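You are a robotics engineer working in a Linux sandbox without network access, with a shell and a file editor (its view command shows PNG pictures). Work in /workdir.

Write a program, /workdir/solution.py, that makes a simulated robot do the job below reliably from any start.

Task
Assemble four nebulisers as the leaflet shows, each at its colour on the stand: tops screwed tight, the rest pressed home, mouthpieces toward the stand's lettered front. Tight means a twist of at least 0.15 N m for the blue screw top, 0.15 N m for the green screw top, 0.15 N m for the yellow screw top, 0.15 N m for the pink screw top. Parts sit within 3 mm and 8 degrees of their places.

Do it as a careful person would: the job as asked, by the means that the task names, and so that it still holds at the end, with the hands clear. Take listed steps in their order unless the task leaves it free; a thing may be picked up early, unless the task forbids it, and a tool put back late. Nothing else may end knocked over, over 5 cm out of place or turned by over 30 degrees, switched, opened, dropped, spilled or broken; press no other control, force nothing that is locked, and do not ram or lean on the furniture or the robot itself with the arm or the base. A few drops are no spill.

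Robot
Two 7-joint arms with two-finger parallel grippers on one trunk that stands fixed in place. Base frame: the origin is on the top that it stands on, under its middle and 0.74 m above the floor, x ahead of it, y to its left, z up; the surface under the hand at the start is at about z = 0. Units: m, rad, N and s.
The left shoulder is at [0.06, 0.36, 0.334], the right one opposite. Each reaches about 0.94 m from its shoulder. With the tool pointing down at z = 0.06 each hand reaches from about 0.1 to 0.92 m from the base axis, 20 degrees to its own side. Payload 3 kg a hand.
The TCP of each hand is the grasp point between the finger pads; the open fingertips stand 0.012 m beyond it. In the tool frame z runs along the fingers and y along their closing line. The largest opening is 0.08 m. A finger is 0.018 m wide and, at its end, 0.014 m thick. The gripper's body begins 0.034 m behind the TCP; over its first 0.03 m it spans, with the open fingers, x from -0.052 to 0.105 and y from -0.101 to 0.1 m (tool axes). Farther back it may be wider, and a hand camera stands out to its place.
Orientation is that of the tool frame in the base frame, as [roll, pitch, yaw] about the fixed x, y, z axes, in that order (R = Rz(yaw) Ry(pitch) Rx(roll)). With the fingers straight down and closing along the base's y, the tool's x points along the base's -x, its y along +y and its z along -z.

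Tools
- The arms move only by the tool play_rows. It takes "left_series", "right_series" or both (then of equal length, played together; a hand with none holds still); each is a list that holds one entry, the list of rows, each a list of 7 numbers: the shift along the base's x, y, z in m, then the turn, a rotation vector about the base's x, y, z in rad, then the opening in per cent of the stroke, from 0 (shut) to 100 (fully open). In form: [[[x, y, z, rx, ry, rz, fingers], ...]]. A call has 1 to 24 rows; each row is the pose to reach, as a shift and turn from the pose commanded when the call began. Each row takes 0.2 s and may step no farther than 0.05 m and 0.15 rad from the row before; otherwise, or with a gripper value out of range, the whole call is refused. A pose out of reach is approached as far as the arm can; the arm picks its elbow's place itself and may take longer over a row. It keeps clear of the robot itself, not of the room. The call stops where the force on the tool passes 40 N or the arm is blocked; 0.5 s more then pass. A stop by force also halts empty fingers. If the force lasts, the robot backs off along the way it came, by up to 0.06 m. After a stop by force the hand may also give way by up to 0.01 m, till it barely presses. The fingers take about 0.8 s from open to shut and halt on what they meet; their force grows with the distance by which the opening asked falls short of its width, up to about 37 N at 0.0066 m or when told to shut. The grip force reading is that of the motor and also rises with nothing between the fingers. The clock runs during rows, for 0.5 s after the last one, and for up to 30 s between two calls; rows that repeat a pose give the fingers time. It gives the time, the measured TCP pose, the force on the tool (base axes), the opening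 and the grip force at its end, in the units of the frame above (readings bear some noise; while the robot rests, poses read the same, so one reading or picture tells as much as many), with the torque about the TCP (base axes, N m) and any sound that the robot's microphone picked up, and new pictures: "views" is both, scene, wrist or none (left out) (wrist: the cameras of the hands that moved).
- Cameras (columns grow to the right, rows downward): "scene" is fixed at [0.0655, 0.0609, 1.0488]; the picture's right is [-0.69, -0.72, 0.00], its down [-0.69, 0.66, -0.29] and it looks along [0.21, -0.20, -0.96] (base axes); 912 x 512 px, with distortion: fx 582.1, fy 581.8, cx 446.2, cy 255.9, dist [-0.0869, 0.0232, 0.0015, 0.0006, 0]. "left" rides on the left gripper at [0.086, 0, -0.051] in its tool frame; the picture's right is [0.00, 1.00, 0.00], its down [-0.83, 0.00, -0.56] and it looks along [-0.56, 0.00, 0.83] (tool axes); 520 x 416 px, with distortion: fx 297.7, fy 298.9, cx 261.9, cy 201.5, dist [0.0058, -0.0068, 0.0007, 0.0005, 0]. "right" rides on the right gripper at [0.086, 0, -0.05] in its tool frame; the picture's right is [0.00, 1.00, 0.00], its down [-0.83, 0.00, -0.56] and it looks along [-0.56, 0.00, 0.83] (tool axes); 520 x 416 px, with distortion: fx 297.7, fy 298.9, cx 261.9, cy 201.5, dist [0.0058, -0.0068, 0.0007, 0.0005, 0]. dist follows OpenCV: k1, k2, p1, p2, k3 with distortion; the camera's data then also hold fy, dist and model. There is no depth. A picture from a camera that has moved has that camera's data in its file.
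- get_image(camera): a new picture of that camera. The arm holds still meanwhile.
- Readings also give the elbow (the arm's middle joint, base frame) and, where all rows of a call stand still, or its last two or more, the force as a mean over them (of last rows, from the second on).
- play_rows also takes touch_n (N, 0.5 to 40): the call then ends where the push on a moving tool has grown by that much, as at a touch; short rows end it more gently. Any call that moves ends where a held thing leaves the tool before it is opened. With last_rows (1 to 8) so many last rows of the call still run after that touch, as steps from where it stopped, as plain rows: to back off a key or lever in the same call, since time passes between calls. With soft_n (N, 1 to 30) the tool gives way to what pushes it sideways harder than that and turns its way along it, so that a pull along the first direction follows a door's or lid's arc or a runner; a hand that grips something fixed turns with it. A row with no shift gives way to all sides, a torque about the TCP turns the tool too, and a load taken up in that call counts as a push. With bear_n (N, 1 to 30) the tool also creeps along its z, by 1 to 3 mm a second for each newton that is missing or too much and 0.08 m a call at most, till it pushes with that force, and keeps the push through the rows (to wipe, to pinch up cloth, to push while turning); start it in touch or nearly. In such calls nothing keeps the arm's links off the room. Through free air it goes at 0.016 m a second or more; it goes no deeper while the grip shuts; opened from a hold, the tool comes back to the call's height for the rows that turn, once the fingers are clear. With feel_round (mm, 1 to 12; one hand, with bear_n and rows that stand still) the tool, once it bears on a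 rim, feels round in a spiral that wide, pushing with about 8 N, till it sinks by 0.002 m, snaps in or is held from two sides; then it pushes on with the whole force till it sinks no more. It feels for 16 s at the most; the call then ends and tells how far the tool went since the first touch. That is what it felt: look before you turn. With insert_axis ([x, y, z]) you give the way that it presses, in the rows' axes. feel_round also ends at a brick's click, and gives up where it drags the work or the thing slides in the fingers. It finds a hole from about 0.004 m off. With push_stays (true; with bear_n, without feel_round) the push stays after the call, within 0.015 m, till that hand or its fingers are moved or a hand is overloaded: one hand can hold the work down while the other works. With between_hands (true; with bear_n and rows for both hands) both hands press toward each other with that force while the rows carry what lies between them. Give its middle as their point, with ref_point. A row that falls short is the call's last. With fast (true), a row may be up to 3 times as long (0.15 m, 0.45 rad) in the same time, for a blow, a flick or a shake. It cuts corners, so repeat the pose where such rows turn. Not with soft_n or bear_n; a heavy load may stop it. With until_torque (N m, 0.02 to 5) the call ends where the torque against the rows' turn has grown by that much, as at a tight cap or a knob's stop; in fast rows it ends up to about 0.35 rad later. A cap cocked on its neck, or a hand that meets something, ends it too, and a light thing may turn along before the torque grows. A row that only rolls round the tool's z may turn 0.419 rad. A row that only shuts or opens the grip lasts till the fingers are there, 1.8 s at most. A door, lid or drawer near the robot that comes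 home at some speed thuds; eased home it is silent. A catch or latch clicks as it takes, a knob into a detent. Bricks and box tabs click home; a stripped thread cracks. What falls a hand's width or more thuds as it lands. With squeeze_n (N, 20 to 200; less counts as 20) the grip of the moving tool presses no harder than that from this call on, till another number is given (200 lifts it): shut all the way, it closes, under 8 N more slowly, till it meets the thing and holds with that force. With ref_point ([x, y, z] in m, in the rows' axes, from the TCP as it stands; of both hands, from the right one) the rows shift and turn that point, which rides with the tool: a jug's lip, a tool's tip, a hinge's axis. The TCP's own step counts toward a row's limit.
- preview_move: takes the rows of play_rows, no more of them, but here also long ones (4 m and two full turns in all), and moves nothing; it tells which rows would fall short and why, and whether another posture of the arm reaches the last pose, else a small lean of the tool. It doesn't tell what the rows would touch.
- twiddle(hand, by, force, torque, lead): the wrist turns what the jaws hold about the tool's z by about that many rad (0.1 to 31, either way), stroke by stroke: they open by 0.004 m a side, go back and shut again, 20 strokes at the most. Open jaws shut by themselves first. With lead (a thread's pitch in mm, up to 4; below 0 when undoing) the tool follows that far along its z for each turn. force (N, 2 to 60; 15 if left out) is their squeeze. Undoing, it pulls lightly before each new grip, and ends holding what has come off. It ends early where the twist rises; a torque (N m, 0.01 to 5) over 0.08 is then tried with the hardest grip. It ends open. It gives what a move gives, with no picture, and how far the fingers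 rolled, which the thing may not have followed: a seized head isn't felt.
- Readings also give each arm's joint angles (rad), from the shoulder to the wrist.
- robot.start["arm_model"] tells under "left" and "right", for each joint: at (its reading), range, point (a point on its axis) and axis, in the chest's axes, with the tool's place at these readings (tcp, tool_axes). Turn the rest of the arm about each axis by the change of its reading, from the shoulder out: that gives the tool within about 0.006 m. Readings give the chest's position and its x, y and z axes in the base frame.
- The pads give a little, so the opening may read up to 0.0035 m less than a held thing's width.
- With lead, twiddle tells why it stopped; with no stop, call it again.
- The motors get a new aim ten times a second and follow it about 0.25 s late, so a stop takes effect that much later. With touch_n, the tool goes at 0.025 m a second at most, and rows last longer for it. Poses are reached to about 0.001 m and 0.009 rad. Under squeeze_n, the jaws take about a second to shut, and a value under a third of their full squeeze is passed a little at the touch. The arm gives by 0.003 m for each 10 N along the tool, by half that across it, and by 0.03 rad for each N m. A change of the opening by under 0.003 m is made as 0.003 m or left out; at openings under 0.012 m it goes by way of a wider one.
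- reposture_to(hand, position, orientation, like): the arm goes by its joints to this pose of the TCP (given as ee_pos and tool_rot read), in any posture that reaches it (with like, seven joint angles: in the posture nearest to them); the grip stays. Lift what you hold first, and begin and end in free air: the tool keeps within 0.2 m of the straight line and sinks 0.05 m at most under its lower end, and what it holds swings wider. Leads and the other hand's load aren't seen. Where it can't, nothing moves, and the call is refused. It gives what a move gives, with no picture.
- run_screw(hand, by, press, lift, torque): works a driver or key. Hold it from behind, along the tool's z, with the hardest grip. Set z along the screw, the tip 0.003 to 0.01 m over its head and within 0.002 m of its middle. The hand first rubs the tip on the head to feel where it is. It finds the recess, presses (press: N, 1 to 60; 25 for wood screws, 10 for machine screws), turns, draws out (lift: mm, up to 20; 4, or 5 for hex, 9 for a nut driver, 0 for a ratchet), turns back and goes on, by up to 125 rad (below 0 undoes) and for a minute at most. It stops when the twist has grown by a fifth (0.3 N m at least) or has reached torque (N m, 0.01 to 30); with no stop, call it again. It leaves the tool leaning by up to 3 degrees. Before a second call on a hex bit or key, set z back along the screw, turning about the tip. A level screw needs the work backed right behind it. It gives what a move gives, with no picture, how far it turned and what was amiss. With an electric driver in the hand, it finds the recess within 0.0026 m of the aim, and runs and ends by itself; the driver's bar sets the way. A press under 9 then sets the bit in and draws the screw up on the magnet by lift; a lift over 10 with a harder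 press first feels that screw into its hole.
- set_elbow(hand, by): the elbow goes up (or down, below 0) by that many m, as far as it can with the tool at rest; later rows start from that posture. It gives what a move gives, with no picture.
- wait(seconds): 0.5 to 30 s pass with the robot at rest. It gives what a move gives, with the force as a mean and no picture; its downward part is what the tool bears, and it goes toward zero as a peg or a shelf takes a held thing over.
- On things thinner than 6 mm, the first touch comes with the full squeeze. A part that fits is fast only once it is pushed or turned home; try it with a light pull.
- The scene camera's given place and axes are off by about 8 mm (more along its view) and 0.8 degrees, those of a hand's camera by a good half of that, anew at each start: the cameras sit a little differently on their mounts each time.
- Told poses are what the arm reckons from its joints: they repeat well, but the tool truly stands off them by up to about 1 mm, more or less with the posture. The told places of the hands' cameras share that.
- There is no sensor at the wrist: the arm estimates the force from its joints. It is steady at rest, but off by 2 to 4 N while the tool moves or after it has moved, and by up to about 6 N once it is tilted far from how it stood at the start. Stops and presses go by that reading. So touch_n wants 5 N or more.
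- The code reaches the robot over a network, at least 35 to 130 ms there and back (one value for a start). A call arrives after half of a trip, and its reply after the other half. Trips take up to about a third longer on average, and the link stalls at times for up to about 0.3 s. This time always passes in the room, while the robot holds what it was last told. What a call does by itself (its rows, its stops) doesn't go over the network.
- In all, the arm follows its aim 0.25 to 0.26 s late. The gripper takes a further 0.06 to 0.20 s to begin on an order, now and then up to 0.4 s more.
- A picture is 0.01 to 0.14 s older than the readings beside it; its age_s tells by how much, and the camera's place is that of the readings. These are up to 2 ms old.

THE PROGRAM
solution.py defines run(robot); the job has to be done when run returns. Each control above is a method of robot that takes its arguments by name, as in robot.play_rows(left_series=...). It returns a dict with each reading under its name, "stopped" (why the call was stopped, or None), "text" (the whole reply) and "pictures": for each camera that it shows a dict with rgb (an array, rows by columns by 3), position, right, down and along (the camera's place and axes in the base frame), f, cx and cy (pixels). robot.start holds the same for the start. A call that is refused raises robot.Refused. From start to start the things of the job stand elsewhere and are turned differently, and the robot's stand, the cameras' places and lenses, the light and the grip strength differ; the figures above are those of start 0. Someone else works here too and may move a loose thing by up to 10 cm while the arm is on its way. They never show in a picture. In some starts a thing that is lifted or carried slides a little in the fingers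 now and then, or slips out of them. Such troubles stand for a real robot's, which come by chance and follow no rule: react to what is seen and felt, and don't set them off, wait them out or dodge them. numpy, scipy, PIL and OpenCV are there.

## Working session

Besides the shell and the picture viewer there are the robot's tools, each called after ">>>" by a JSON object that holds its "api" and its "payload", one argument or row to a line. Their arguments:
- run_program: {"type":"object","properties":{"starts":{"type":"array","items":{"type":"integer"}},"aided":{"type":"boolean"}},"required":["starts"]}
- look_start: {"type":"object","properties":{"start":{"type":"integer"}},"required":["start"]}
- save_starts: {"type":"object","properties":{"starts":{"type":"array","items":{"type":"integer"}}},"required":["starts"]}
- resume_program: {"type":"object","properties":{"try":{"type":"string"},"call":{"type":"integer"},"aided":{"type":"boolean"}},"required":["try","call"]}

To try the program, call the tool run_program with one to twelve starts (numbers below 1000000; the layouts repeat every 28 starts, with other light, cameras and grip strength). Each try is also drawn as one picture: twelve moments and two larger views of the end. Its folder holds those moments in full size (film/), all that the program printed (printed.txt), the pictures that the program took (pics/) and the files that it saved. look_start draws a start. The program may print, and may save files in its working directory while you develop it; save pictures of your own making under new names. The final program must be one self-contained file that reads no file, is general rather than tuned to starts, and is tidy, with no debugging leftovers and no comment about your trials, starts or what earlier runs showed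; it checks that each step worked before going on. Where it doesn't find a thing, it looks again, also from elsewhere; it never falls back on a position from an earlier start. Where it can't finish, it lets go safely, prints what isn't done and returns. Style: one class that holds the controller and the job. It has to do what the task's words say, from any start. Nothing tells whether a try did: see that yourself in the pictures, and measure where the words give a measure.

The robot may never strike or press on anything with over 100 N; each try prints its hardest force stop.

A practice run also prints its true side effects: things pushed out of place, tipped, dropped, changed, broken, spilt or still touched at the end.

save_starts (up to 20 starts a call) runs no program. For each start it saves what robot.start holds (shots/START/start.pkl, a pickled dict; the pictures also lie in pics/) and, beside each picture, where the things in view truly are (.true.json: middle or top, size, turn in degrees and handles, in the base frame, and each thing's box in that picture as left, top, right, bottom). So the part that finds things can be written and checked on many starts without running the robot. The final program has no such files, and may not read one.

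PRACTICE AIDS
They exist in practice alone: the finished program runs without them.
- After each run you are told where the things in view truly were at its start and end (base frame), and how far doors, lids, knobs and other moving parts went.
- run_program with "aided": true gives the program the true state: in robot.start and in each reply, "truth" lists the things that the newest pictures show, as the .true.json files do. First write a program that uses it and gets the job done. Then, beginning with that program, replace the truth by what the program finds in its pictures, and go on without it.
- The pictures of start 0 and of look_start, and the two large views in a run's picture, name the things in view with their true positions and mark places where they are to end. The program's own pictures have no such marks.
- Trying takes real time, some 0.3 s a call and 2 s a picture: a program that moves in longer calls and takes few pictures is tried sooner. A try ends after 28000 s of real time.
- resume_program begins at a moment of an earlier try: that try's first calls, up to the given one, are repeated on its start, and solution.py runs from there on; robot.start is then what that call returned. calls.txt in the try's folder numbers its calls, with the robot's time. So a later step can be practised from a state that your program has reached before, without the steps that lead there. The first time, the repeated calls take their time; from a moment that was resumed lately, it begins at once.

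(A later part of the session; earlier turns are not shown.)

```bash
cd /workdir && cat src/00_head.py src/05_things.py src/10_init.py src/60_ways.py
```

```text
"""Assemble four nebulisers on their stand, in the order of the leaflet.

The hand cameras are calibrated on the stand's labels. Parts are found by
fitting their outlines to the pictures, and every move is checked against a
model of the arms and of what stands on the table.
"""
import heapq
from collections import deque
from contextlib import suppress
from functools import partial
from itertools import combinations, product
from types import SimpleNamespace as Record

import cv2
import numpy as np
from scipy import ndimage
from scipy.spatial.transform import Rotation

# ---- The robot (metres, radians) ----
SIDE = {"left": 1, "right": -1}
OTHER = {"left": "right", "right": "left"}
SHOULDER = {hand: np.array([0.06, 0.36 * side, 0.334]) for hand, side in SIDE.items()}
JOINT_SIGN = {"left": np.array([-1, 1, -1, 1, -1, 1, -1.0]), "right": np.ones(7)}
UPPER_ARM = np.array([0.0825, 0, 0.316])
FOREARM = np.array([-0.0825, 0, 0.384])
WRIST_TO_TCP = np.array([-0.088, 0, 0.207])
DOWN = np.diag([-1.0, 1.0, -1.0])
UP = np.array([0, 0, 1.0])
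STROKE = 0.08
CAMERA_AT = np.array([0.086, 0, -0.05])
CAMERA_LEAN = 0.597
# Boxes (low corner, high corner) in the tool frame; a finger's y counts from its pad.
HAND_BOXES = np.array([
    [[-0.023, -0.102, -0.070], [0.023, 0.102, -0.034]],
    [[-0.033, -0.102, -0.100], [0.033, 0.102, -0.070]],
    [[-0.046, -0.090, -0.140], [0.046, 0.090, -0.100]],
    [[-0.053, -0.021, -0.086], [-0.020, 0.021, -0.044]],
    [[0.030, -0.007, -0.095], [0.070, 0.007, -0.062]],
    [[0.070, -0.014, -0.079], [0.106, 0.014, -0.045]]])
FINGER_BOXES = np.array([
    [[-0.009, 0.000, -0.009], [0.009, 0.015, 0.012]],
    [[-0.010, 0.003, -0.021], [0.010, 0.021, -0.009]],
    [[-0.011, 0.006, -0.034], [0.011, 0.027, -0.021]]])
CORNERS = np.array(list(product((-1, 1), repeat=3)))
# Balls (x, y, z, radius) round the camera mast between the arms.
MAST = np.array([[0, 0, 0.03, 0.045], [0.035, 0, 0.08, 0.035]]
                + [[-0.15 * z, 0, z, 0.025] for z in np.arange(0.1, 0.95, 0.04)])
SHORT_LEG = 0.5
RETREAT = 0.05
GIVE = 0.0003
# How far a camera may be off: its place, its turn, focal length, middle, and the bias of edges in pixels.
LENS_PLAY = [0.005] * 3 + [0.01] * 3 + [0.01, 2.5, 2.5, 0.5]
SHAKE = 0.0005


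def turn(axis, angle):
    """Rotation matrices about the x, y or z axis, for one angle or many."""
    angle = np.asarray(angle, float)
    i, j = {"x": (1, 2), "y": (2, 0), "z": (0, 1)}[axis]
    matrix = np.tile(np.eye(3), angle.shape + (1, 1))
    matrix[..., i, i] = matrix[..., j, j] = np.cos(angle)
    matrix[..., j, i] = np.sin(angle)
    matrix[..., i, j] = -np.sin(angle)
    return matrix


def spin(vector):
    return Rotation.from_rotvec(vector).as_matrix()


def rotvec(matrix):
    return Rotation.from_matrix(matrix).as_rotvec()


def length(vectors):
    return np.sqrt(np.sum(np.square(vectors), axis=-1))


def righted(R):
    """Axes turned the shortest way so that their z points up."""
    return spin(np.cross(R[:, 2], UP) / np.sinc(np.arccos(min(1, R[2, 2])) / np.pi)) @ R


def tool(yaw, lean=0.0):
    """Fingers down, the hand leaning over toward yaw; a positive lean raises the camera."""
    return turn("z", yaw) @ turn("y", lean) @ DOWN


def ball_gaps(first, second):
    """Least gap between each set of balls in first (..., n, 4) and the balls second (m, 4)."""
    if not len(second):
        return np.ones(first.shape[:-2])
    a, b = first[..., :3], second[:, :3]
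    square = (a * a).sum(-1)[..., None] + (b * b).sum(-1) - 2 * a @ b.T
    return (np.sqrt(np.maximum(square, 0)) - first[..., 3:] - second[:, 3]).min(axis=(-2, -1))


def balls(points, radius):
    points = np.reshape(points, (-1, 3))
    return np.column_stack([points, np.full(len(points), radius)])



# ---- The things ----
HUES = {"blue": 214, "green": 131, "yellow": 47, "pink": 343}
COLOURS = tuple(HUES)
LEAFLET_WIDTH = 0.42
# The table reaches at least this far to either side of the leaflet's middle.
TABLE_HALF = 0.52
TRAY_FLOOR = 0.004
SLAB_TOP = 0.022
SLAB_HALF = np.array([0.155, 0.04])
PEG_TOP = 0.0345
PEGS = {colour: np.array([0.075 * (i - 1.5), 0, 0]) for i, colour in enumerate(COLOURS)}
CIRCLE = turn("z", np.arange(32) * np.pi / 16)[:, :, 0]


def lathe(*profile):
    """A convex piece turned from (height, radius) pairs in millimetres."""
    return np.vstack([radius * CIRCLE + height * UP for height, radius in profile]) / 1000


def label(colour):
    corners = np.array([[-1, -1, 0], [1, -1, 0], [1, 1, 0], [-1, 1, 0]])
    return PEGS[colour] + [0, -0.03, 0.0024] + corners * [0.01975, 0.0069, 0]


SPOUT = lathe((0, 12.8), (32, 12.8)) * [1, 0.65, 1] @ turn("x", 0.75).T + 0.0224 * UP
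# Each part as convex pieces, with its foot at the origin and its axis along z.
SHAPES = {
    "cup": [lathe((0, 16.5), (2.5, 18), (30, 18), (40.3, 17.5))],
    "cone": [lathe((0, 10.7), (3.5, 10.7)), lathe((3.5, 6.6), (36, 6.6), (38, 5.8))],
    "top": [lathe((0, 21.8), (15.3, 21.8), (21, 10.9)), lathe((21, 10.9), (40.5, 10.9))],
    "valve": [lathe((0, 14.3), (15, 14.5)), lathe((15, 14.5), (17, 17), (25, 17), (28, 9)),
              lathe((28, 8.9), (39, 8.9))],
    "mouthpiece": [lathe((0, 13), (23.7, 13), (29.7, 9.5)), SPOUT],
    "mask": [lathe((0, 13), (18, 13)), lathe((18, 13), (38.4, 24)), lathe((38.4, 26), (43.7, 26.1), (46, 22))],
    "stand": [label(colour) for colour in COLOURS]}
MIDDLES = {kind: (np.vstack(pieces).min(0) + np.vstack(pieces).max(0)) / 2 for kind, pieces in SHAPES.items()}
# The ways a part can rest besides upright: its tilt, and its roll about its own axis, in degrees.
RESTS = {
    "cup": [(90, 0), (180, 0)],
    "cone": [(96, 0)],
    "top": [(112, 0), (90, 0), (180, 0)],
    "valve": [(85, 0), (124, 0), (180, 0)],
    "mouthpiece": [(90, 0), (90, 180), (70, 90), (90, -90), (135, -90)],
    "mask": [(71, 0), (180, 0)]}
ENDS = {"blue": "mouthpiece", "green": "mouthpiece", "yellow": "mask", "pink": "mask"}
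# The leaflet's steps, as the kind of part and the colour of its place.
STEPS = ([(kind, colour) for kind in ("cup", "cone", "top", "valve") for colour in COLOURS]
         + [(kind, colour) for colour, kind in ENDS.items()])
# Heights above the table of a seated part's foot, and of the tip that it goes over.
SEATS = {"cup": 0.022, "cone": 0.040, "top": 0.052, "valve": 0.078, "mouthpiece": 0.104, "mask": 0.104}
MOUTHS = {"cup": PEG_TOP, "cone": 0.063, "top": 0.078, "valve": 0.093, "mouthpiece": 0.117, "mask": 0.117}
# Where the fingers take a part, as height above its foot and width: standing, and fallen over.
GRIPS = {"cup": (0.030, 0.036), "cone": (0.038, 0.013), "top": (0.037, 0.022), "valve": (0.026, 0.034),
         "mouthpiece": (0.025, 0.026), "mask": (0.043, 0.052)}
FALLEN_GRIPS = {"cup": [(0.025, 0.036), (0.012, 0.036)], "cone": [(0.026, 0.013), (0.002, 0.021)],
                "top": [(0.031, 0.022), (0.008, 0.044)], "valve": [(0.021, 0.034)],
                "mouthpiece": [(0.015, 0.026), (0.011, 0.026)], "mask": [(0.041, 0.052), (0.009, 0.026)]}
# How far a part may be tilted when it is let go, and still fall back onto its foot.
SETTLES = {"cup": 0.45, "cone": 0.36, "top": 0.72, "valve": 0.4, "mouthpiece": 0.22, "mask": 0.22}
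# The leans of the hand that are tried for a standing part, to shift any part, and to turn one over.
STRAIGHT = (0, 0.2, -0.2, 0.35, -0.35, 0.5, -0.5)
GENTLE = (0, 0.25, -0.25, 0.45, -0.45, 0.6, -0.6, 0.75, 0.9, 1.05)
STEEP = (0.9, 0.75, 0.6, -0.6, -0.5, -0.4, -0.25)
SKIRT_GRIP = (0.011, 0.044)
THREAD = 0.004
TWIST = 0.3
YAWS = np.arange(24) * np.pi / 12
CELL = 0.003
GRID = np.stack(np.meshgrid(np.arange(-0.03, 0.64, CELL), np.arange(-0.78, 0.66, CELL), [0.0],
                            indexing="ij"), -1)[:, :, 0]


def lattice(*ranges):
    return np.stack(np.meshgrid(*[np.linspace(*each) for each in ranges]), -1).reshape(-1, len(ranges))


def skin(pieces):
    """Small balls spread over the surface of turned pieces."""
    points = []
    for piece in pieces:
        rings = piece.reshape(-1, len(CIRCLE), 3)[:, ::2]
        for low, high in zip(rings, rings[1:]):
            points += list(np.linspace(low, high, 2 + int(length(high - low).max() / 0.009)))
    return balls(np.unique(np.round(np.vstack(points), 4), axis=0), 0.0005)


SKINS = {kind: skin(pieces) for kind, pieces in SHAPES.items() if kind != "stand"}
SKINS["stand"] = balls(np.vstack([lattice((-0.152, 0.152, 30), (-0.04, 0.035, 8), (-0.003, -0.003, 1)),
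                                  lattice((-0.1125, 0.1125, 4), (0, 0, 1), (0.004, 0.01, 2))]), 0.003)


def skin_of(thing):
    return np.column_stack([SKINS[thing.kind][:, :3] @ thing.R.T + thing.p, SKINS[thing.kind][:, 3]])


def middle_of(thing):
    return thing.p + thing.R @ MIDDLES[thing.kind]


def tilt_of(thing):
    return np.arccos(np.clip(thing.R[2, 2], -1, 1))


def moved(thing, p, R):
    return Record(**{**vars(thing), "p": p, "R": R})


def standing(kind):
    """The tilts at which a part may be stood on the table, each with its cost."""
    return [(share * SETTLES[kind], 6 * share ** 2) for share in (0, 0.4, 0.7, 1)]


def resting(kind, colour, spot, R):
    """A part turned by R that rests with its lower portion round a spot."""
    points = SKINS[kind][:, :3] @ R.T
    lowest = points[:, 2].min()
    low = points[points[:, 2] < lowest + 0.022, :2]
    return Record(kind=kind, colour=colour, p=spot - np.append((low.min(0) + low.max(0)) / 2, lowest), R=R)


class Nebulisers:
    """The controller of both arms, and the job."""

    def __init__(self, robot):
        self.robot = robot
        self.now = robot.start
        self.sounds = ""
        self.limits = {hand: np.array(robot.start["arm_model"][hand]["range"]).T for hand in SIDE}
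        self.rest = {hand: np.array([-0.9, -0.62, 0, 2.7, 0, 1.06, -0.8]) for hand in SIDE}
        self.trail = {hand: deque(maxlen=6) for hand in SIDE}
        self.opening = {hand: STROKE for hand in SIDE}
        self.lens = {hand: np.zeros(10) for hand in SIDE}
        self.casts = {hand: [np.ones(3)] for hand in SIDE}
        self.stale = True
        self.shunned = []
        self.chores = 8
        self.stand = None
        self.parts = []
        self.fast = set()
        self.seated = []
        self.held = None
        self.bay = self.leaflet = None
        self.furnish(0.44, -0.04, 0.14)
        self.clutter = self.bumps = np.zeros((0, 4))
        self.level = np.zeros(GRID.shape[:2], bool)

    # ---- What stands where ----

    def furnish(self, x, y, doubt):
        """Note where the leaflet's lower edge has its middle, give or take the doubt along the table."""
        self.bay = Record(x=x, y=y, doubt=doubt)
        half = LEAFLET_WIDTH / 2 + doubt
        along, rise = lattice((-half, half, int(half / 0.008)), (0, 0.32, 21)).T
        self.leaflet = balls(np.column_stack([x + 0.004 + 0.5 * rise, y + along, 0.866 * rise]), 0.006)

    def wall_gap(self, points):
        """How far points are from the wall, and from what stands or hangs before it past the table's ends."""
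        ahead, aside = self.bay.x - points[..., 0], abs(points[..., 1] - self.bay.y)
        return np.minimum(ahead + 0.17, np.maximum(ahead, TABLE_HALF + 0.065 - self.bay.doubt / 4 - aside))

    def place_of(self, kind, colour, stand=None):
        """A part as it sits when it is home."""
        stand = stand or self.stand
        return Record(kind=kind, colour="white" if kind == "cone" else colour, R=stand.R,
                      p=stand.p + stand.R @ PEGS[colour] + (SEATS[kind] - SLAB_TOP) * UP)

    def things(self, without=None):
        """All that stands on the table and has a known outline."""
        return [part for part in self.parts if part is not without] + [self.stand] * bool(self.stand)

    def carried(self):
        """The held part in the base frame, or None."""
        if self.held:
            p, R = self.pose(self.held.hand)
            return moved(self.held, p + R @ self.held.p, R @ self.held.R)
        return None

    def load(self, hand):
        return skin_of(self.held)[::3] if self.held and self.held.hand == hand else None

    def room(self, without=None):
        """Balls round everything that the arms must not touch."""
        things = self.things(without) + [self.place_of(*step) for step in self.seated]
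        return np.vstack([self.leaflet, self.clutter, self.bumps] + [skin_of(thing) for thing in things])

    # ---- Choosing how to take and put a part ----

    def dislike(self, hand, p, R):
        """The cost of a pose for being like those that have been tried in this step."""
        return sum(3 for own, at, axes in self.shunned
                   if own == hand and length(at - p) < 0.1 and np.trace(axes.T @ R) > 2.8)

    def handiest(self, hand, options, room, start=None):
        """Of the options (a pose each, with its opening, rise, retreat and cost), the cheapest that is clear."""
        for option in options:
            wrist = option.p - WRIST_TO_TCP[2] * option.R[:, 2] - SHOULDER[hand]
            strain = max(0, 0.3 - length(wrist[:2]), length(wrist) - 0.66)
            option.cost += 15 * strain + self.dislike(hand, option.p, option.R)
        best, tries = None, 0
        for option in sorted(options, key=lambda option: option.cost):
            least = best.cost if best else np.inf
            if tries == 50 or least < option.cost + 0.8:
                break
            gap = self.hand_gap(option.p, option.R, option.opening, room)
            option.cost += 4 * max(0, 1 - gap / 0.006) ** 2
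            poses = [(option.p + share * option.rise * UP, option.R) for share in (1, 0.5, 0)]
            between = [0.012 * UP, 0.028 * UP] + [-share * option.retreat * option.R[:, 2] for share in (0.4, 1)]
            if (gap > 0.0007 and option.cost + 0.8 < least and self.hand_gap(*poses[0], option.opening, room) > 0.004
                    and all(self.hand_gap(option.p + by, option.R, option.opening, room) > 0 for by in between)):
                tries += 1
                cost, option.q = self.chain(hand, poses, room, start)
                option.cost += cost
                if option.cost < least:
                    best = option
        return best

    @staticmethod
    def takes(part, lean, askew):
        """Groups of poses in which a hand that leans so can take a part; one grip to a group.

        askew turns the grip on a standing mouthpiece; a lying part is then taken by its ends.
        """
        axis = part.R[:, 2]
        if tilt_of(part) < 0.3:
            height, width = GRIPS[part.kind]
            if part.kind != "mouthpiece":
                # A hand that leans far may also take it with the fingertips alone.
                return [[Record(p=part.p + (height - back) * axis - back * R[:, 2], R=R, width=width)
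                         for R in part.R @ tool(YAWS, lean)] for back in {0, 0.005 * (lean > 0.7)}]
            # Askew, the pads keep behind the spout so that they meet the round base.
            return [[Record(p=part.p + part.R @ [0, 0.012 * abs(by), height - 0.009 * abs(by)], width=width,
                            R=part.R @ tool(yaw + by, lean))] for yaw in YAWS[6::12] for by in {askew, -askew}]
        groups = []
        heading = np.arctan2(axis[1], axis[0])
        fingertip = 0.012 * np.cos(lean) + 0.009 * abs(np.sin(lean))
        grips = [(part.p + height * axis, width, heading) for height, width in FALLEN_GRIPS[part.kind]]
        if askew:
            grips = [(middle_of(part) + aside * np.cross(axis, UP), 2 * MIDDLES[part.kind][2], heading + askew)
                     for aside in (0, 0.005, -0.005)]
        for (point, width, yaw), depth in product(grips, (0.009, 0.005, 0.002)):
            if point[2] - depth > skin_of(part)[:, 2].min() + 0.0015:
                groups += [[Record(p=point + (fingertip - depth) * UP, R=tool(yaw, lean), width=width) for yaw in yaws]
                           for yaws in ([[yaw], [yaw + np.pi]] if axis[2] > -0.95 else [YAWS])]
        return groups

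    def way(self, part, leans, goals, askew=0.0):
        """The handiest way to take a part and to put it at one of the goals, or None.

        goals gives, for the part as it is held, the poses at which it may be put.
        """
        room, others = self.room(), self.room(without=part)
        best = None
        for lean in leans:
            awkward = 8 * (abs(lean) - abs(leans[0])) * (leans[0] == 0)
            if best and best.cost < awkward + 3:
                break
            for hand in SIDE:
                for group in self.takes(part, lean, askew):
                    for take in group:
                        take.opening, take.rise, take.retreat, take.cost = take.width + 0.012, 0.07, 0, awkward
                    take = self.handiest(hand, group, room)
                    if take and (not best or take.cost + 1 < best.cost):
                        held = moved(part, (part.p - take.p) @ take.R, take.R.T @ part.R)
                        held.hand, held.width, held.lean, held.fallen = hand, take.width, lean, tilt_of(part) > 0.3
                        put = self.put(held, goals, others, take.q)
                        if put and (not best or take.cost + put.cost < best.cost):
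                            best = Record(part=part, held=held, take=take, put=put, goals=goals,
                                          cost=take.cost + put.cost)
        return best

    @staticmethod
    def holding(held, goal):
        """The hand's pose that brings the held part to a goal."""
        R = goal.R @ held.R.T
        return goal.p - R @ held.p, R

    def put(self, held, goals, room, start):
        options = []
        for goal, rise, cost in goals(held):
            p, R = self.holding(held, goal)
            options.append(Record(p=p, R=R, opening=held.width + 0.008, rise=rise, retreat=RETREAT, cost=cost))
        return self.handiest(held.hand, options, room, start)

    def seat_goals(self, kind, colour, held):
        """The poses of a part that rests on its place, with the rise that clears all the stacks."""
        place = self.place_of(kind, colour)
        tallest = max([MOUTHS[kind]] + [skin_of(self.place_of(*step))[:, 2].max() for step in self.seated])
        p = place.p + (THREAD if kind == "top" else 0.001) * UP
        return [(moved(place, p, place.R @ turn("z", yaw)), tallest + 0.018 - p[2], 0)
                for yaw in ([0] if kind == "mouthpiece" and not held.fallen else YAWS)]

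    def places(self, without=None):
        """Level spots with room round them, also when the nebulisers stand, and headings; the roomiest first."""
        room = np.vstack([self.room(without)] + [skin_of(self.place_of("top", colour)) for colour in COLOURS])
        room = room[room[:, 2] < 0.1]
        spots = GRID[::8, ::8][self.level[::8, ::8]]
        spots = spots[(abs(spots[:, 0] - 0.32) < 0.16) & (abs(spots[:, 1] - self.bay.y) < TABLE_HALF - 0.03)]
        rating = []
        for spot in spots:
            apart = length(room[:, :2] - spot[:2]) - room[:, 3]
            reach = min(length(spot[:2] - shoulder[:2]) for shoulder in SHOULDER.values())
            rating.append(min(0.12, apart[room[:, 2] > 0.02].min()) + 0.3 * min(0.06, apart.min())
                          + 0.5 * min(0, reach - 0.32) if apart.min() > 0.022 and reach > 0.26 else -1)
        chosen = []
        for i in np.argsort(rating)[::-1]:
            if rating[i] > 0.02 and len(chosen) < 12 and all(length(spots[i] - spot) > 0.06 for spot in chosen):
                chosen.append(spots[i])
        return [(spot, heading) for spot in chosen for heading in YAWS[::2]]

    def hemmed_in(self, part):
        """Whether a mouthpiece stands where the nebulisers will keep a hand from coming straight down on it."""
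        if part.kind != "mouthpiece" or tilt_of(part) > 0.3 or self.on_slab(part.p):
            return False
        stacks = np.vstack([skin_of(self.place_of("valve", colour)) for colour in COLOURS])
        return all(self.hand_gap(take.p, take.R, take.width + 0.012, stacks) < 0.006 for take, in self.takes(part, 0, 0))

    def table_goals(self, places, tilts, held):
        """The poses of a held part set down at the places (spot and heading), tipped to one of the tilts."""
        axis = tool(0, held.lean) @ held.R[:, 2]
        tipped = np.arctan2(axis[0], axis[2])
        holds = [(np.pi * (side < 0), held.lean + np.angle(np.exp(1j * (side * tilt - tipped))), cost)
                 for tilt, cost in tilts for side in (1, -1) if side * tipped >= 0 or abs(tipped) > 2.6]
        if abs(axis[1]) > 0.7:
            # Held by its ends, a part can only be laid down again.
            holds = [(np.copysign(np.pi / 2, axis[1]), lean, 0) for lean in {0, held.lean}]
        goals = []
        for (aside, lean, cost), (i, (spot, heading)) in product(holds, enumerate(places)):
            if abs(lean) < 1.2:
                goal = resting(held.kind, held.colour, spot, tool(heading - aside, lean) @ held.R)
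                goals.append((goal, 0.06, cost + i / 60 + 6 * self.hemmed_in(goal)))
        return goals

    def way_round(self, part):
        """A way to make a part easier to take: stand it up, lay it down or shift it."""
        tilt, room, places = tilt_of(part), self.room(without=part), self.places()
        if tilt < 0.3:
            goals = partial(self.table_goals, places, [(0, 0)])
            return next(filter(None, (self.way(part, GENTLE, goals, askew) for askew in (0, 0.25, 0.45))), None)
        up = tilt < 2.6 and self.way(part, STEEP, partial(self.table_goals, self.places(part), standing(part.kind)))
        if up and up.cost < 14:
            return up
        # A part is laid down only where a hand can lean far enough to stand it up.
        leaning = partial(Record, opening=0.06, rise=0.07, retreat=0, cost=0)
        places = [(spot, heading) for spot, heading in places if any(
            self.handiest(hand, [leaning(p=spot + 0.025 * UP, R=tool(heading, 0.85))], room) for hand in SIDE)]
        lying = np.radians(RESTS[part.kind][0][0])
        tilts = [(lying + by, 9 * by) for by in (0, 0.2, 0.4, 0.7)] + ([(tilt, 5)] if tilt < 2.6 else [])
        goals = partial(self.table_goals, places, tilts)
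        down = [self.way(part, GENTLE if tilt < 2.6 else STEEP, goals)]
        if tilt < 2.05 and part.kind not in ENDS.values() and not (down[0] and down[0].cost < 9):
            down.append(self.way(part, GENTLE, goals, np.pi / 2))
        for way in filter(None, down):
            way.cost += 12
        return min(filter(None, [up, *down]), key=lambda way: way.cost, default=None)

    def best_way(self, part, goals):
        """The best way on with a part: to its goals, or round about, or else by moving a neighbour off."""
        if tilt_of(part) < 0.3:
            direct = self.way(part, STRAIGHT, goals)
            ways = [direct] if direct and direct.take.cost < 8.5 else [direct, self.way_round(part)]
            way = min(filter(None, ways), key=lambda way: way.take.cost - (way is direct), default=None)
        else:
            way = self.way_round(part)
            direct = None if way and way.cost < 14 else self.way(part, STEEP, goals)
            way = min(filter(None, (way, direct)), key=lambda way: way.cost + 4 * (way is direct), default=None)
        if way and way.take.cost < 20:
            return way
        near = [other for other in self.parts if 0 < length(middle_of(other) - middle_of(part)) < 0.11]
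        near.sort(key=lambda other: length(middle_of(other) - middle_of(part)))
        return next(filter(None, map(self.way_round, near)), way)
```

```bash
cd /workdir && cat src/70_job.py
```

```text
    # ---- Handling ----

    def reach(self, hand, p, R=None, within=0.0007):
        if not self.move(hand, p, R, within):
            raise RuntimeError("a pose is out of reach")

    def go(self, hand, q):
        if not self.travel(hand, q):
            raise RuntimeError("there is no clear way for the arm")

    def feel(self, hand, rise, touch=9, stride=0.002):
        """Go slowly up or down until something resists; tell whether it did."""
        return bool(self.play(hand, rise * UP, stride=stride, still=0, touch_n=touch))

    def rise(self, hand, height):
        self.move(hand, self.pose(hand)[0] + height * UP, within=0.01)

    def glances(self, hand):
        """Views from either side of where a hand stands, and from farther back if it leans."""
        (p, R), room, views = self.pose(hand), self.room(), []
        back = -0.06 * R[:, 2] * [1, 1, 0]
        for side in (1, -1):
            aside = 0.035 * side * R[:, 1]
            clear = (at for at in (p + back + aside, p + back, p + aside)
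                     if self.hand_gap(at, R, self.width(hand), room) > 0.008
                     and np.isfinite(self.chain(hand, [(p, R), (at, R)], room)[0]))
            self.move(hand, next(clear, p), R)
            views.append(self.look(hand))
        self.move(hand, p, R)
        return views

    def refit(self, views, part, reach):
        """Follow a part in close views; tell how far its foot or its tip was off."""
        fallen, others = tilt_of(part) > 0.05, self.things(part)
        tipping = 0.05 * (fallen or part.p[2] > 0.03)
        play = [0.01, 0.01, 0.002, tipping, tipping, 0.2 * (fallen or part.kind == "mouthpiece")]
        seen = self.fit(views, part, play, reach, others, swell=0.6)
        if seen.score < 0.55:
            tipped = self.fit(views, part, [0.01, 0.01, 0.004, 0.2, 0.2, play[5]], 0.01, others, rounds=9, swell=0.6)
            seen = tipped if tipped.score > seen.score + 0.2 else seen
        last = self.fit(views[-1:], seen, [0.001] * 3 + [0] * 3, 0.002, others, swell=1)
        if (last if last.seen > 20 else seen).score < 0.4:
            raise RuntimeError("a part is not where it was")
        self.sort_ends(views, seen)
        off = max(length(seen.p - part.p + height * (seen.R - part.R)[:, 2]) for height in (0, 0.04))
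        part.p, part.R = seen.p, seen.R
        return off

    def in_hand(self, view):
        """The held part as a view shows it."""
        twist = 0.02 * (self.held.kind == "mouthpiece" or abs(self.held.lean) > 0.1)
        play = [0.0005, 0.0003, 0.003, 0.003, 0.02, twist]
        return self.fit([view], view.held[0], play, 0.007, [self.stand], axes=view.R, rounds=9)

    def has_slid(self, view):
        """Make sure that the part is still held; tell whether it has slid, and follow it if so."""
        held = self.held
        if abs(self.width(held.hand) - held.width) > 0.005 + 0.1 * held.width:
            raise RuntimeError("the fingers don't hold the part as they should")
        seen = self.in_hand(view)
        before, now = (self.project(view, skin_of(part)[:, :3]) for part in (view.held[0], seen))
        slid = seen.score > 0.5 and length(now - before).max() > 5
        if slid:
            held.p, held.R, view.held = (seen.p - view.p) @ view.R, view.R.T @ seen.R, [seen]
        return slid

    def grip(self, way):
        """Look closely at a part and take hold of it; return False if the way has to be planned anew."""
        part, held, take, hand = way.part, way.held, way.take, way.held.hand
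        self.shunned.append((hand, take.p, take.R))
        self.fingers(hand, take.opening)
        if not self.travel(hand, take.q):
            return False
        views = self.glances(hand)
        for reach, within in ((0.01, 0.002), (0.003, 0.0005)):
            if self.refit(views, part, reach) > 0.005:
                self.shunned.pop()
                return False
            p, R = self.holding(held, part)
            above = max(0.01, skin_of(part)[:, 2].max() + 0.022 - p[2])
            if not self.move(hand, p + above * UP, turn("z", rotvec(R @ take.R.T)[2]) @ take.R, within):
                return False
            views += [self.look(hand)] if len(views) == 2 else []
        if self.feel(hand, -above, 12, 0.003):
            raise RuntimeError("the fingers met something on the way down")
        self.fingers(hand, 0)
        if abs(self.width(hand) - held.width) > 0.004 + 0.1 * held.width * held.fallen:
            self.fingers(hand, take.opening)
            raise RuntimeError("the fingers missed the part")
        p, R = self.pose(hand)
        foot, axis = (part.p - p) @ R, part.R[:, 2] @ R
        # Closing, the fingers bring the part's axis into the plane midway between them, or square to it.
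        between = axis * ([0, 1, 0] if abs(axis[1]) > 0.7 else [1, 0, 1])
        between /= length(between)
        held.p = (foot - axis * (foot @ axis)) * [1, 0, 1] + between * (foot @ axis)
        held.R = spin(np.cross(axis, between)) @ R.T @ part.R
        self.parts = [other for other in self.parts if other is not part]
        self.held = held
        return True

    def carry(self, goals):
        """Take the held part over the handiest of the goals; return the way to put it there, and a view."""
        hand = self.held.hand
        for _ in range(5):
            put = self.put(self.held, goals, self.room(), self.joints(hand))
            if put is None:
                break
            if self.travel(hand, put.q):
                view = self.look(hand)
                if self.has_slid(view):
                    continue
                self.shunned.append((hand, put.p, put.R))
                return put, view
            self.shunned.append((hand, put.p, put.R))
        raise RuntimeError("there is nowhere to put the part")

    def let_go(self, part):
        """Open a little so that the part settles, then as far as it takes to back away along the fingers."""
        hand, self.held = self.held.hand, None
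        self.parts.append(part)
        self.opening[hand] = self.width(hand) + 0.004
        self.play(hand, still=4)
        (p, R), room = self.pose(hand), self.room()
        way_out = np.linspace(p, p - RETREAT * R[:, 2], 6)
        self.fingers(hand, max(np.linspace(self.width(hand) + 0.005, STROKE, 8), key=lambda opening: min(
            0.004, *(self.hand_gap(at, R, opening, room) for at in way_out)) - 0.02 * opening))
        self.move(hand, way_out[-1], within=0.01, stride=0.012)

    def set_down(self, goals):
        """Put the held part on the table and see how it stands."""
        hand = self.held.hand
        put, _ = self.carry(goals)
        self.reach(hand, put.p + 0.025 * UP, put.R, 0.002)
        self.feel(hand, -0.036, 6, 0.0015)
        part = self.carried()
        if tilt_of(part) < SETTLES[part.kind] + 0.15:
            toward = righted(part.R)
            rim = SKINS[part.kind][skin_of(part)[:, 2].argmin(), :3]
            part.p, part.R = part.p + (part.R - toward) @ rim, toward
        part.p[2] += self.ground(part.p)[2] - skin_of(part)[:, 2].min()
        self.let_go(part)
        self.refit([self.look(hand)], part, 0.008)

    def put_aside(self):
        """Set the held part down, upright if that can be done."""
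        self.held.width = self.width(self.held.hand)
        tilts = standing(self.held.kind) + [(tilt_of(self.carried()), 12), (np.pi / 2, 15)]
        self.set_down(partial(self.table_goals, self.places(), tilts))

    # ---- Assembling ----

    def sight_stand(self, views, reach):
        """Follow the stand in close views; tell whether it is where it was."""
        level = moved(self.stand, np.append(self.stand.p[:2], SLAB_TOP), self.stand.R)
        stand = self.fit(views, level, [0.005, 0.005, 0.001, 0, 0, 0.03], reach, self.parts)
        if stand.score > 0.45:
            self.stand = stand
        return stand.score > 0.45

    def sight_place(self, views, kind, colour):
        """A part's place as the nebuliser under it shows it."""
        stack = Record(**{**vars(self.stand), "colour": colour})
        return self.place_of(kind, colour, self.fit(views, stack, [0.001, 0.001, 0.0003, 0, 0, 0], 0.002, self.parts))

    def line_up(self, kind, colour, views):
        """Bring the held part over its place, just above the tip that it goes over."""
        place = self.sight_place(views, kind, colour)
        if kind != "mouthpiece" or self.held.fallen:
            place.R = righted(self.carried().R)
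        place.p[2] += MOUTHS[kind] - SEATS[kind] + 0.005
        self.reach(self.held.hand, *self.holding(self.held, place), 0.0004 if len(views) > 1 else 0.002)

    def proud(self, kind):
        """How far the held part is above its seat."""
        return self.carried().p[2] - SEATS[kind] - self.stand.p[2] + SLAB_TOP

    def insert(self, kind):
        """Lower the held part onto its place, feeling for it if need be; tell whether it went on."""
        hand = self.held.hand
        slack = 0.0075
        self.sounds = ""
        self.feel(hand, -self.proud(kind) - 0.005)
        if self.proud(kind) > slack:
            self.play(hand, still=5, bear_n=10, feel_round=3, insert_axis=[0, 0, -1])
            if self.proud(kind) < MOUTHS[kind] - SEATS[kind] - 0.002:
                self.feel(hand, -self.proud(kind) - 0.005)
        return self.proud(kind) < slack

    def relax(self, hand):
        """Take back most of the push that a press leaves in the arm."""
        self.play(hand, GIVE * max(0, self.now[hand + "_contact_force"][2] - 4) * UP)

    def resists(self, hand):
        """Whether the held part withstands a light pull."""
        before = self.pose(hand)[0][2]
        self.play(hand, 0.0035 * UP, stride=0.001, still=2)
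        fast = self.pose(hand)[0][2] - before < 0.0014
        self.play(hand, -0.0035 * UP)
        return fast

    def press(self, hand):
        """Press the held part down until it snaps home, harder if need be; tell whether it is fast."""
        if "snap" not in self.sounds:
            self.play(hand, still=12, bear_n=29, soft_n=4, insert_axis=[0, 0, -1])
            self.relax(hand)
        if "snap" not in self.sounds:
            self.feel(hand, -0.014, 32, 0.0006)
            self.relax(hand)
        return "snap" in self.sounds or self.resists(hand)

    def set_on(self, kind, colour):
        """Carry the held part to its place and put it on; press it home unless it is held from the side."""
        hand = self.held.hand
        for _ in range(5):
            put, view = self.carry(partial(self.seat_goals, kind, colour))
            before = self.place_of(kind, colour).p
            if not self.sight_stand([view], 0.008):
                self.regain_stand(hand)
            elif length(self.place_of(kind, colour).p - before) < 0.006:
                self.line_up(kind, colour, [view])
                views = [view, self.look(hand)]
                self.has_slid(views[1])
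                if self.sight_stand(views[1:], 0.003) and self.sight_stand(views, 0.003):
                    self.line_up(kind, colour, views)
                    if self.insert(kind) and (kind in ("cone", "top") or self.held.fallen or self.press(hand)):
                        return
                self.rise(hand, put.p[2] + put.rise - self.pose(hand)[0][2])
        raise RuntimeError("the part would not go on")

    def tighten(self, top):
        """Screw a top down by its skirt; tell whether the twist was reached."""
        room = self.room(without=top)
        height, width = SKIRT_GRIP
        p, ways = top.p + height * UP, []
        for yaw in YAWS:
            sweep = [(p - THREAD * UP, tool(yaw - by)) for by in (0, 0.4, 0.8, 1.2)]
            if min(self.hand_gap(*pose, width + 0.022, room) for pose in sweep) > 0.001:
                for change, hand in enumerate(self.hands()):
                    cost, q = self.chain(hand, [(p + 0.05 * UP, tool(yaw)), sweep[0], sweep[-1]], room)
                    ways.append((cost + change + self.dislike(hand, p, tool(yaw)), q, hand, yaw))
        cost, q, hand, yaw = min(ways, key=lambda way: way[0], default=[np.inf] * 4)
        if not np.isfinite(cost):
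            raise RuntimeError("a top is out of reach for screwing")
        self.shunned.append((hand, p, tool(yaw)))
        self.fingers(hand, width + 0.014)
        self.go(hand, q)
        self.refit(self.glances(hand), top, 0.005)
        p = top.p + height * top.R[:, 2]
        self.reach(hand, p + 0.02 * UP, tool(yaw))
        if self.feel(hand, -0.02, 12, 0.003):
            raise RuntimeError("the fingers met something on the way down")
        for _ in range(14):
            stopped = self.call("twiddle", hand=hand, by=1.0, force=20, torque=TWIST, lead=1000 * THREAD)
            self.opening[hand] = self.width(hand)
            if stopped:
                break
            p[2] = max(self.pose(hand)[0][2], SEATS["top"] + height - 0.001)
            self.reach(hand, p, tool(yaw))
        self.rise(hand, 0.06)
        return "torque asked for" in (stopped or "")

    def judge(self, kind, colour, part):
        """Look at a part that has been put on its place, and count its step as done if it sits right."""
        hand = self.hands()[0]
        near = length(self.pose(hand)[0] - part.p) < 0.12
        views = [self.look(hand)] if near else self.inspect(middle_of(part))
        if not (views and self.sight_stand(views, 0.005)):
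            raise RuntimeError("the stand is not where it was")
        place = self.sight_place(views, kind, colour)
        play = [0.001, 0.001, 0.004, 0.05, 0.05, 0.2 * (kind == "mouthpiece")]
        seen = self.fit(views, place, play, 0.005, self.things(part), swell=1)
        off = seen.p - place.p
        if seen.score < 0.35 or length(off[:2]) > 0.003 or off[2] > 0.003 or length(rotvec(seen.R @ place.R.T)) > 0.13:
            self.fast.discard((kind, colour))
            raise RuntimeError("the part doesn't sit right")
        self.parts = [other for other in self.parts if other is not part]
        self.seated.append((kind, colour))

    def advance(self, kind, colour):
        """Do the next thing that a step needs: make its part handy, put it on, screw it down or check it."""
        place = self.place_of(kind, colour)
        part = min((part for part in self.parts if (part.kind, part.colour) == (kind, place.colour)),
                   key=lambda part: length(part.p - place.p) + tilt_of(part), default=None)
        if part is None:
            raise RuntimeError("the part is not to be seen")
        placed = length(part.p - place.p) < 0.009 and tilt_of(part) < 0.2
        if placed and ((kind, colour) in self.fast or (kind == "top" and self.tighten(part))):
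            self.fast.add((kind, colour))
            self.judge(kind, colour, part)
            return
        self.fast.discard((kind, colour))
        goals = partial(self.seat_goals, kind, colour)
        way = self.best_way(part, goals)
        if not way:
            raise RuntimeError("the part is out of reach")
        if not self.grip(way):
            return
        if not (placed and way.part is part and self.resists(way.held.hand)):
            self.rise(way.held.hand, way.take.rise)
            if way.goals is not goals:
                self.set_down(way.goals)
                return
            self.set_on(kind, colour)
        if kind == "top" or way.held.fallen:
            self.let_go(self.carried())
        else:
            self.fast.add((kind, colour))
            self.let_go(self.place_of(kind, colour))

    # ---- The job ----

    def prepare(self):
        """Move a part that will be hard to take once the nebulisers have grown; tell whether one was tackled."""
        for part in self.parts if self.chores > 0 else []:
            way = (tilt_of(part) > 0.3 or self.hemmed_in(part)) and self.way_round(part)
            if way:
                self.chores -= 1
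                if self.grip(way):
                    self.rise(way.held.hand, way.take.rise)
                    self.set_down(way.goals)
                return True
        return False

    def wake(self):
        """Lift both hands and draw them back from the wall."""
        for hand in SIDE:
            x, y, z = self.pose(hand)[0]
            self.move(hand, np.array([min(x, 0.38), y, max(z, 0.34)]), within=0.01)

    def withdraw(self):
        """After a mishap: lift the hand clear, and see whether it still holds its part."""
        hand = self.hands()[0]
        self.stale = True
        with suppress(RuntimeError):
            self.play(hand, max(0, 0.17 - self.pose(hand)[0][2]) * UP, stride=0.02, still=4)
        if self.held and self.width(self.held.hand) < 0.004:
            self.held = None

    def do_step(self, kind, colour):
        """Keep at a step until it is done or patience runs out; tell whether it is done."""
        self.shunned, self.bumps = [], np.zeros((0, 4))
        patience, prepared = 36, False
        while (kind, colour) not in self.seated and patience > 0:
            patience -= 1
            try:
                if self.held:
                    self.put_aside()
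                if self.stale:
                    self.take_stock()
                prepared = prepared or not self.prepare()
                if prepared:
                    self.advance(kind, colour)
            except (RuntimeError, self.robot.Refused) as trouble:
                print(f"{colour} {kind}: {trouble}")
                patience -= 2
                self.withdraw()
        return (kind, colour) in self.seated

    def work(self):
        with suppress(RuntimeError):
            self.wake()
        for step in STEPS:
            if not self.do_step(*step):
                print("not done:", ", ".join(f"{colour} {kind}" for kind, colour in STEPS[len(self.seated):]))
                break
        with suppress(RuntimeError):
            if self.held:
                self.feel(self.held.hand, -self.pose(self.held.hand)[0][2], 6)
                self.let_go(self.carried())
        for hand in self.hands():
            with suppress(RuntimeError):
                self.travel(hand, self.rest[hand])


def run(robot):
    Nebulisers(robot).work()
```

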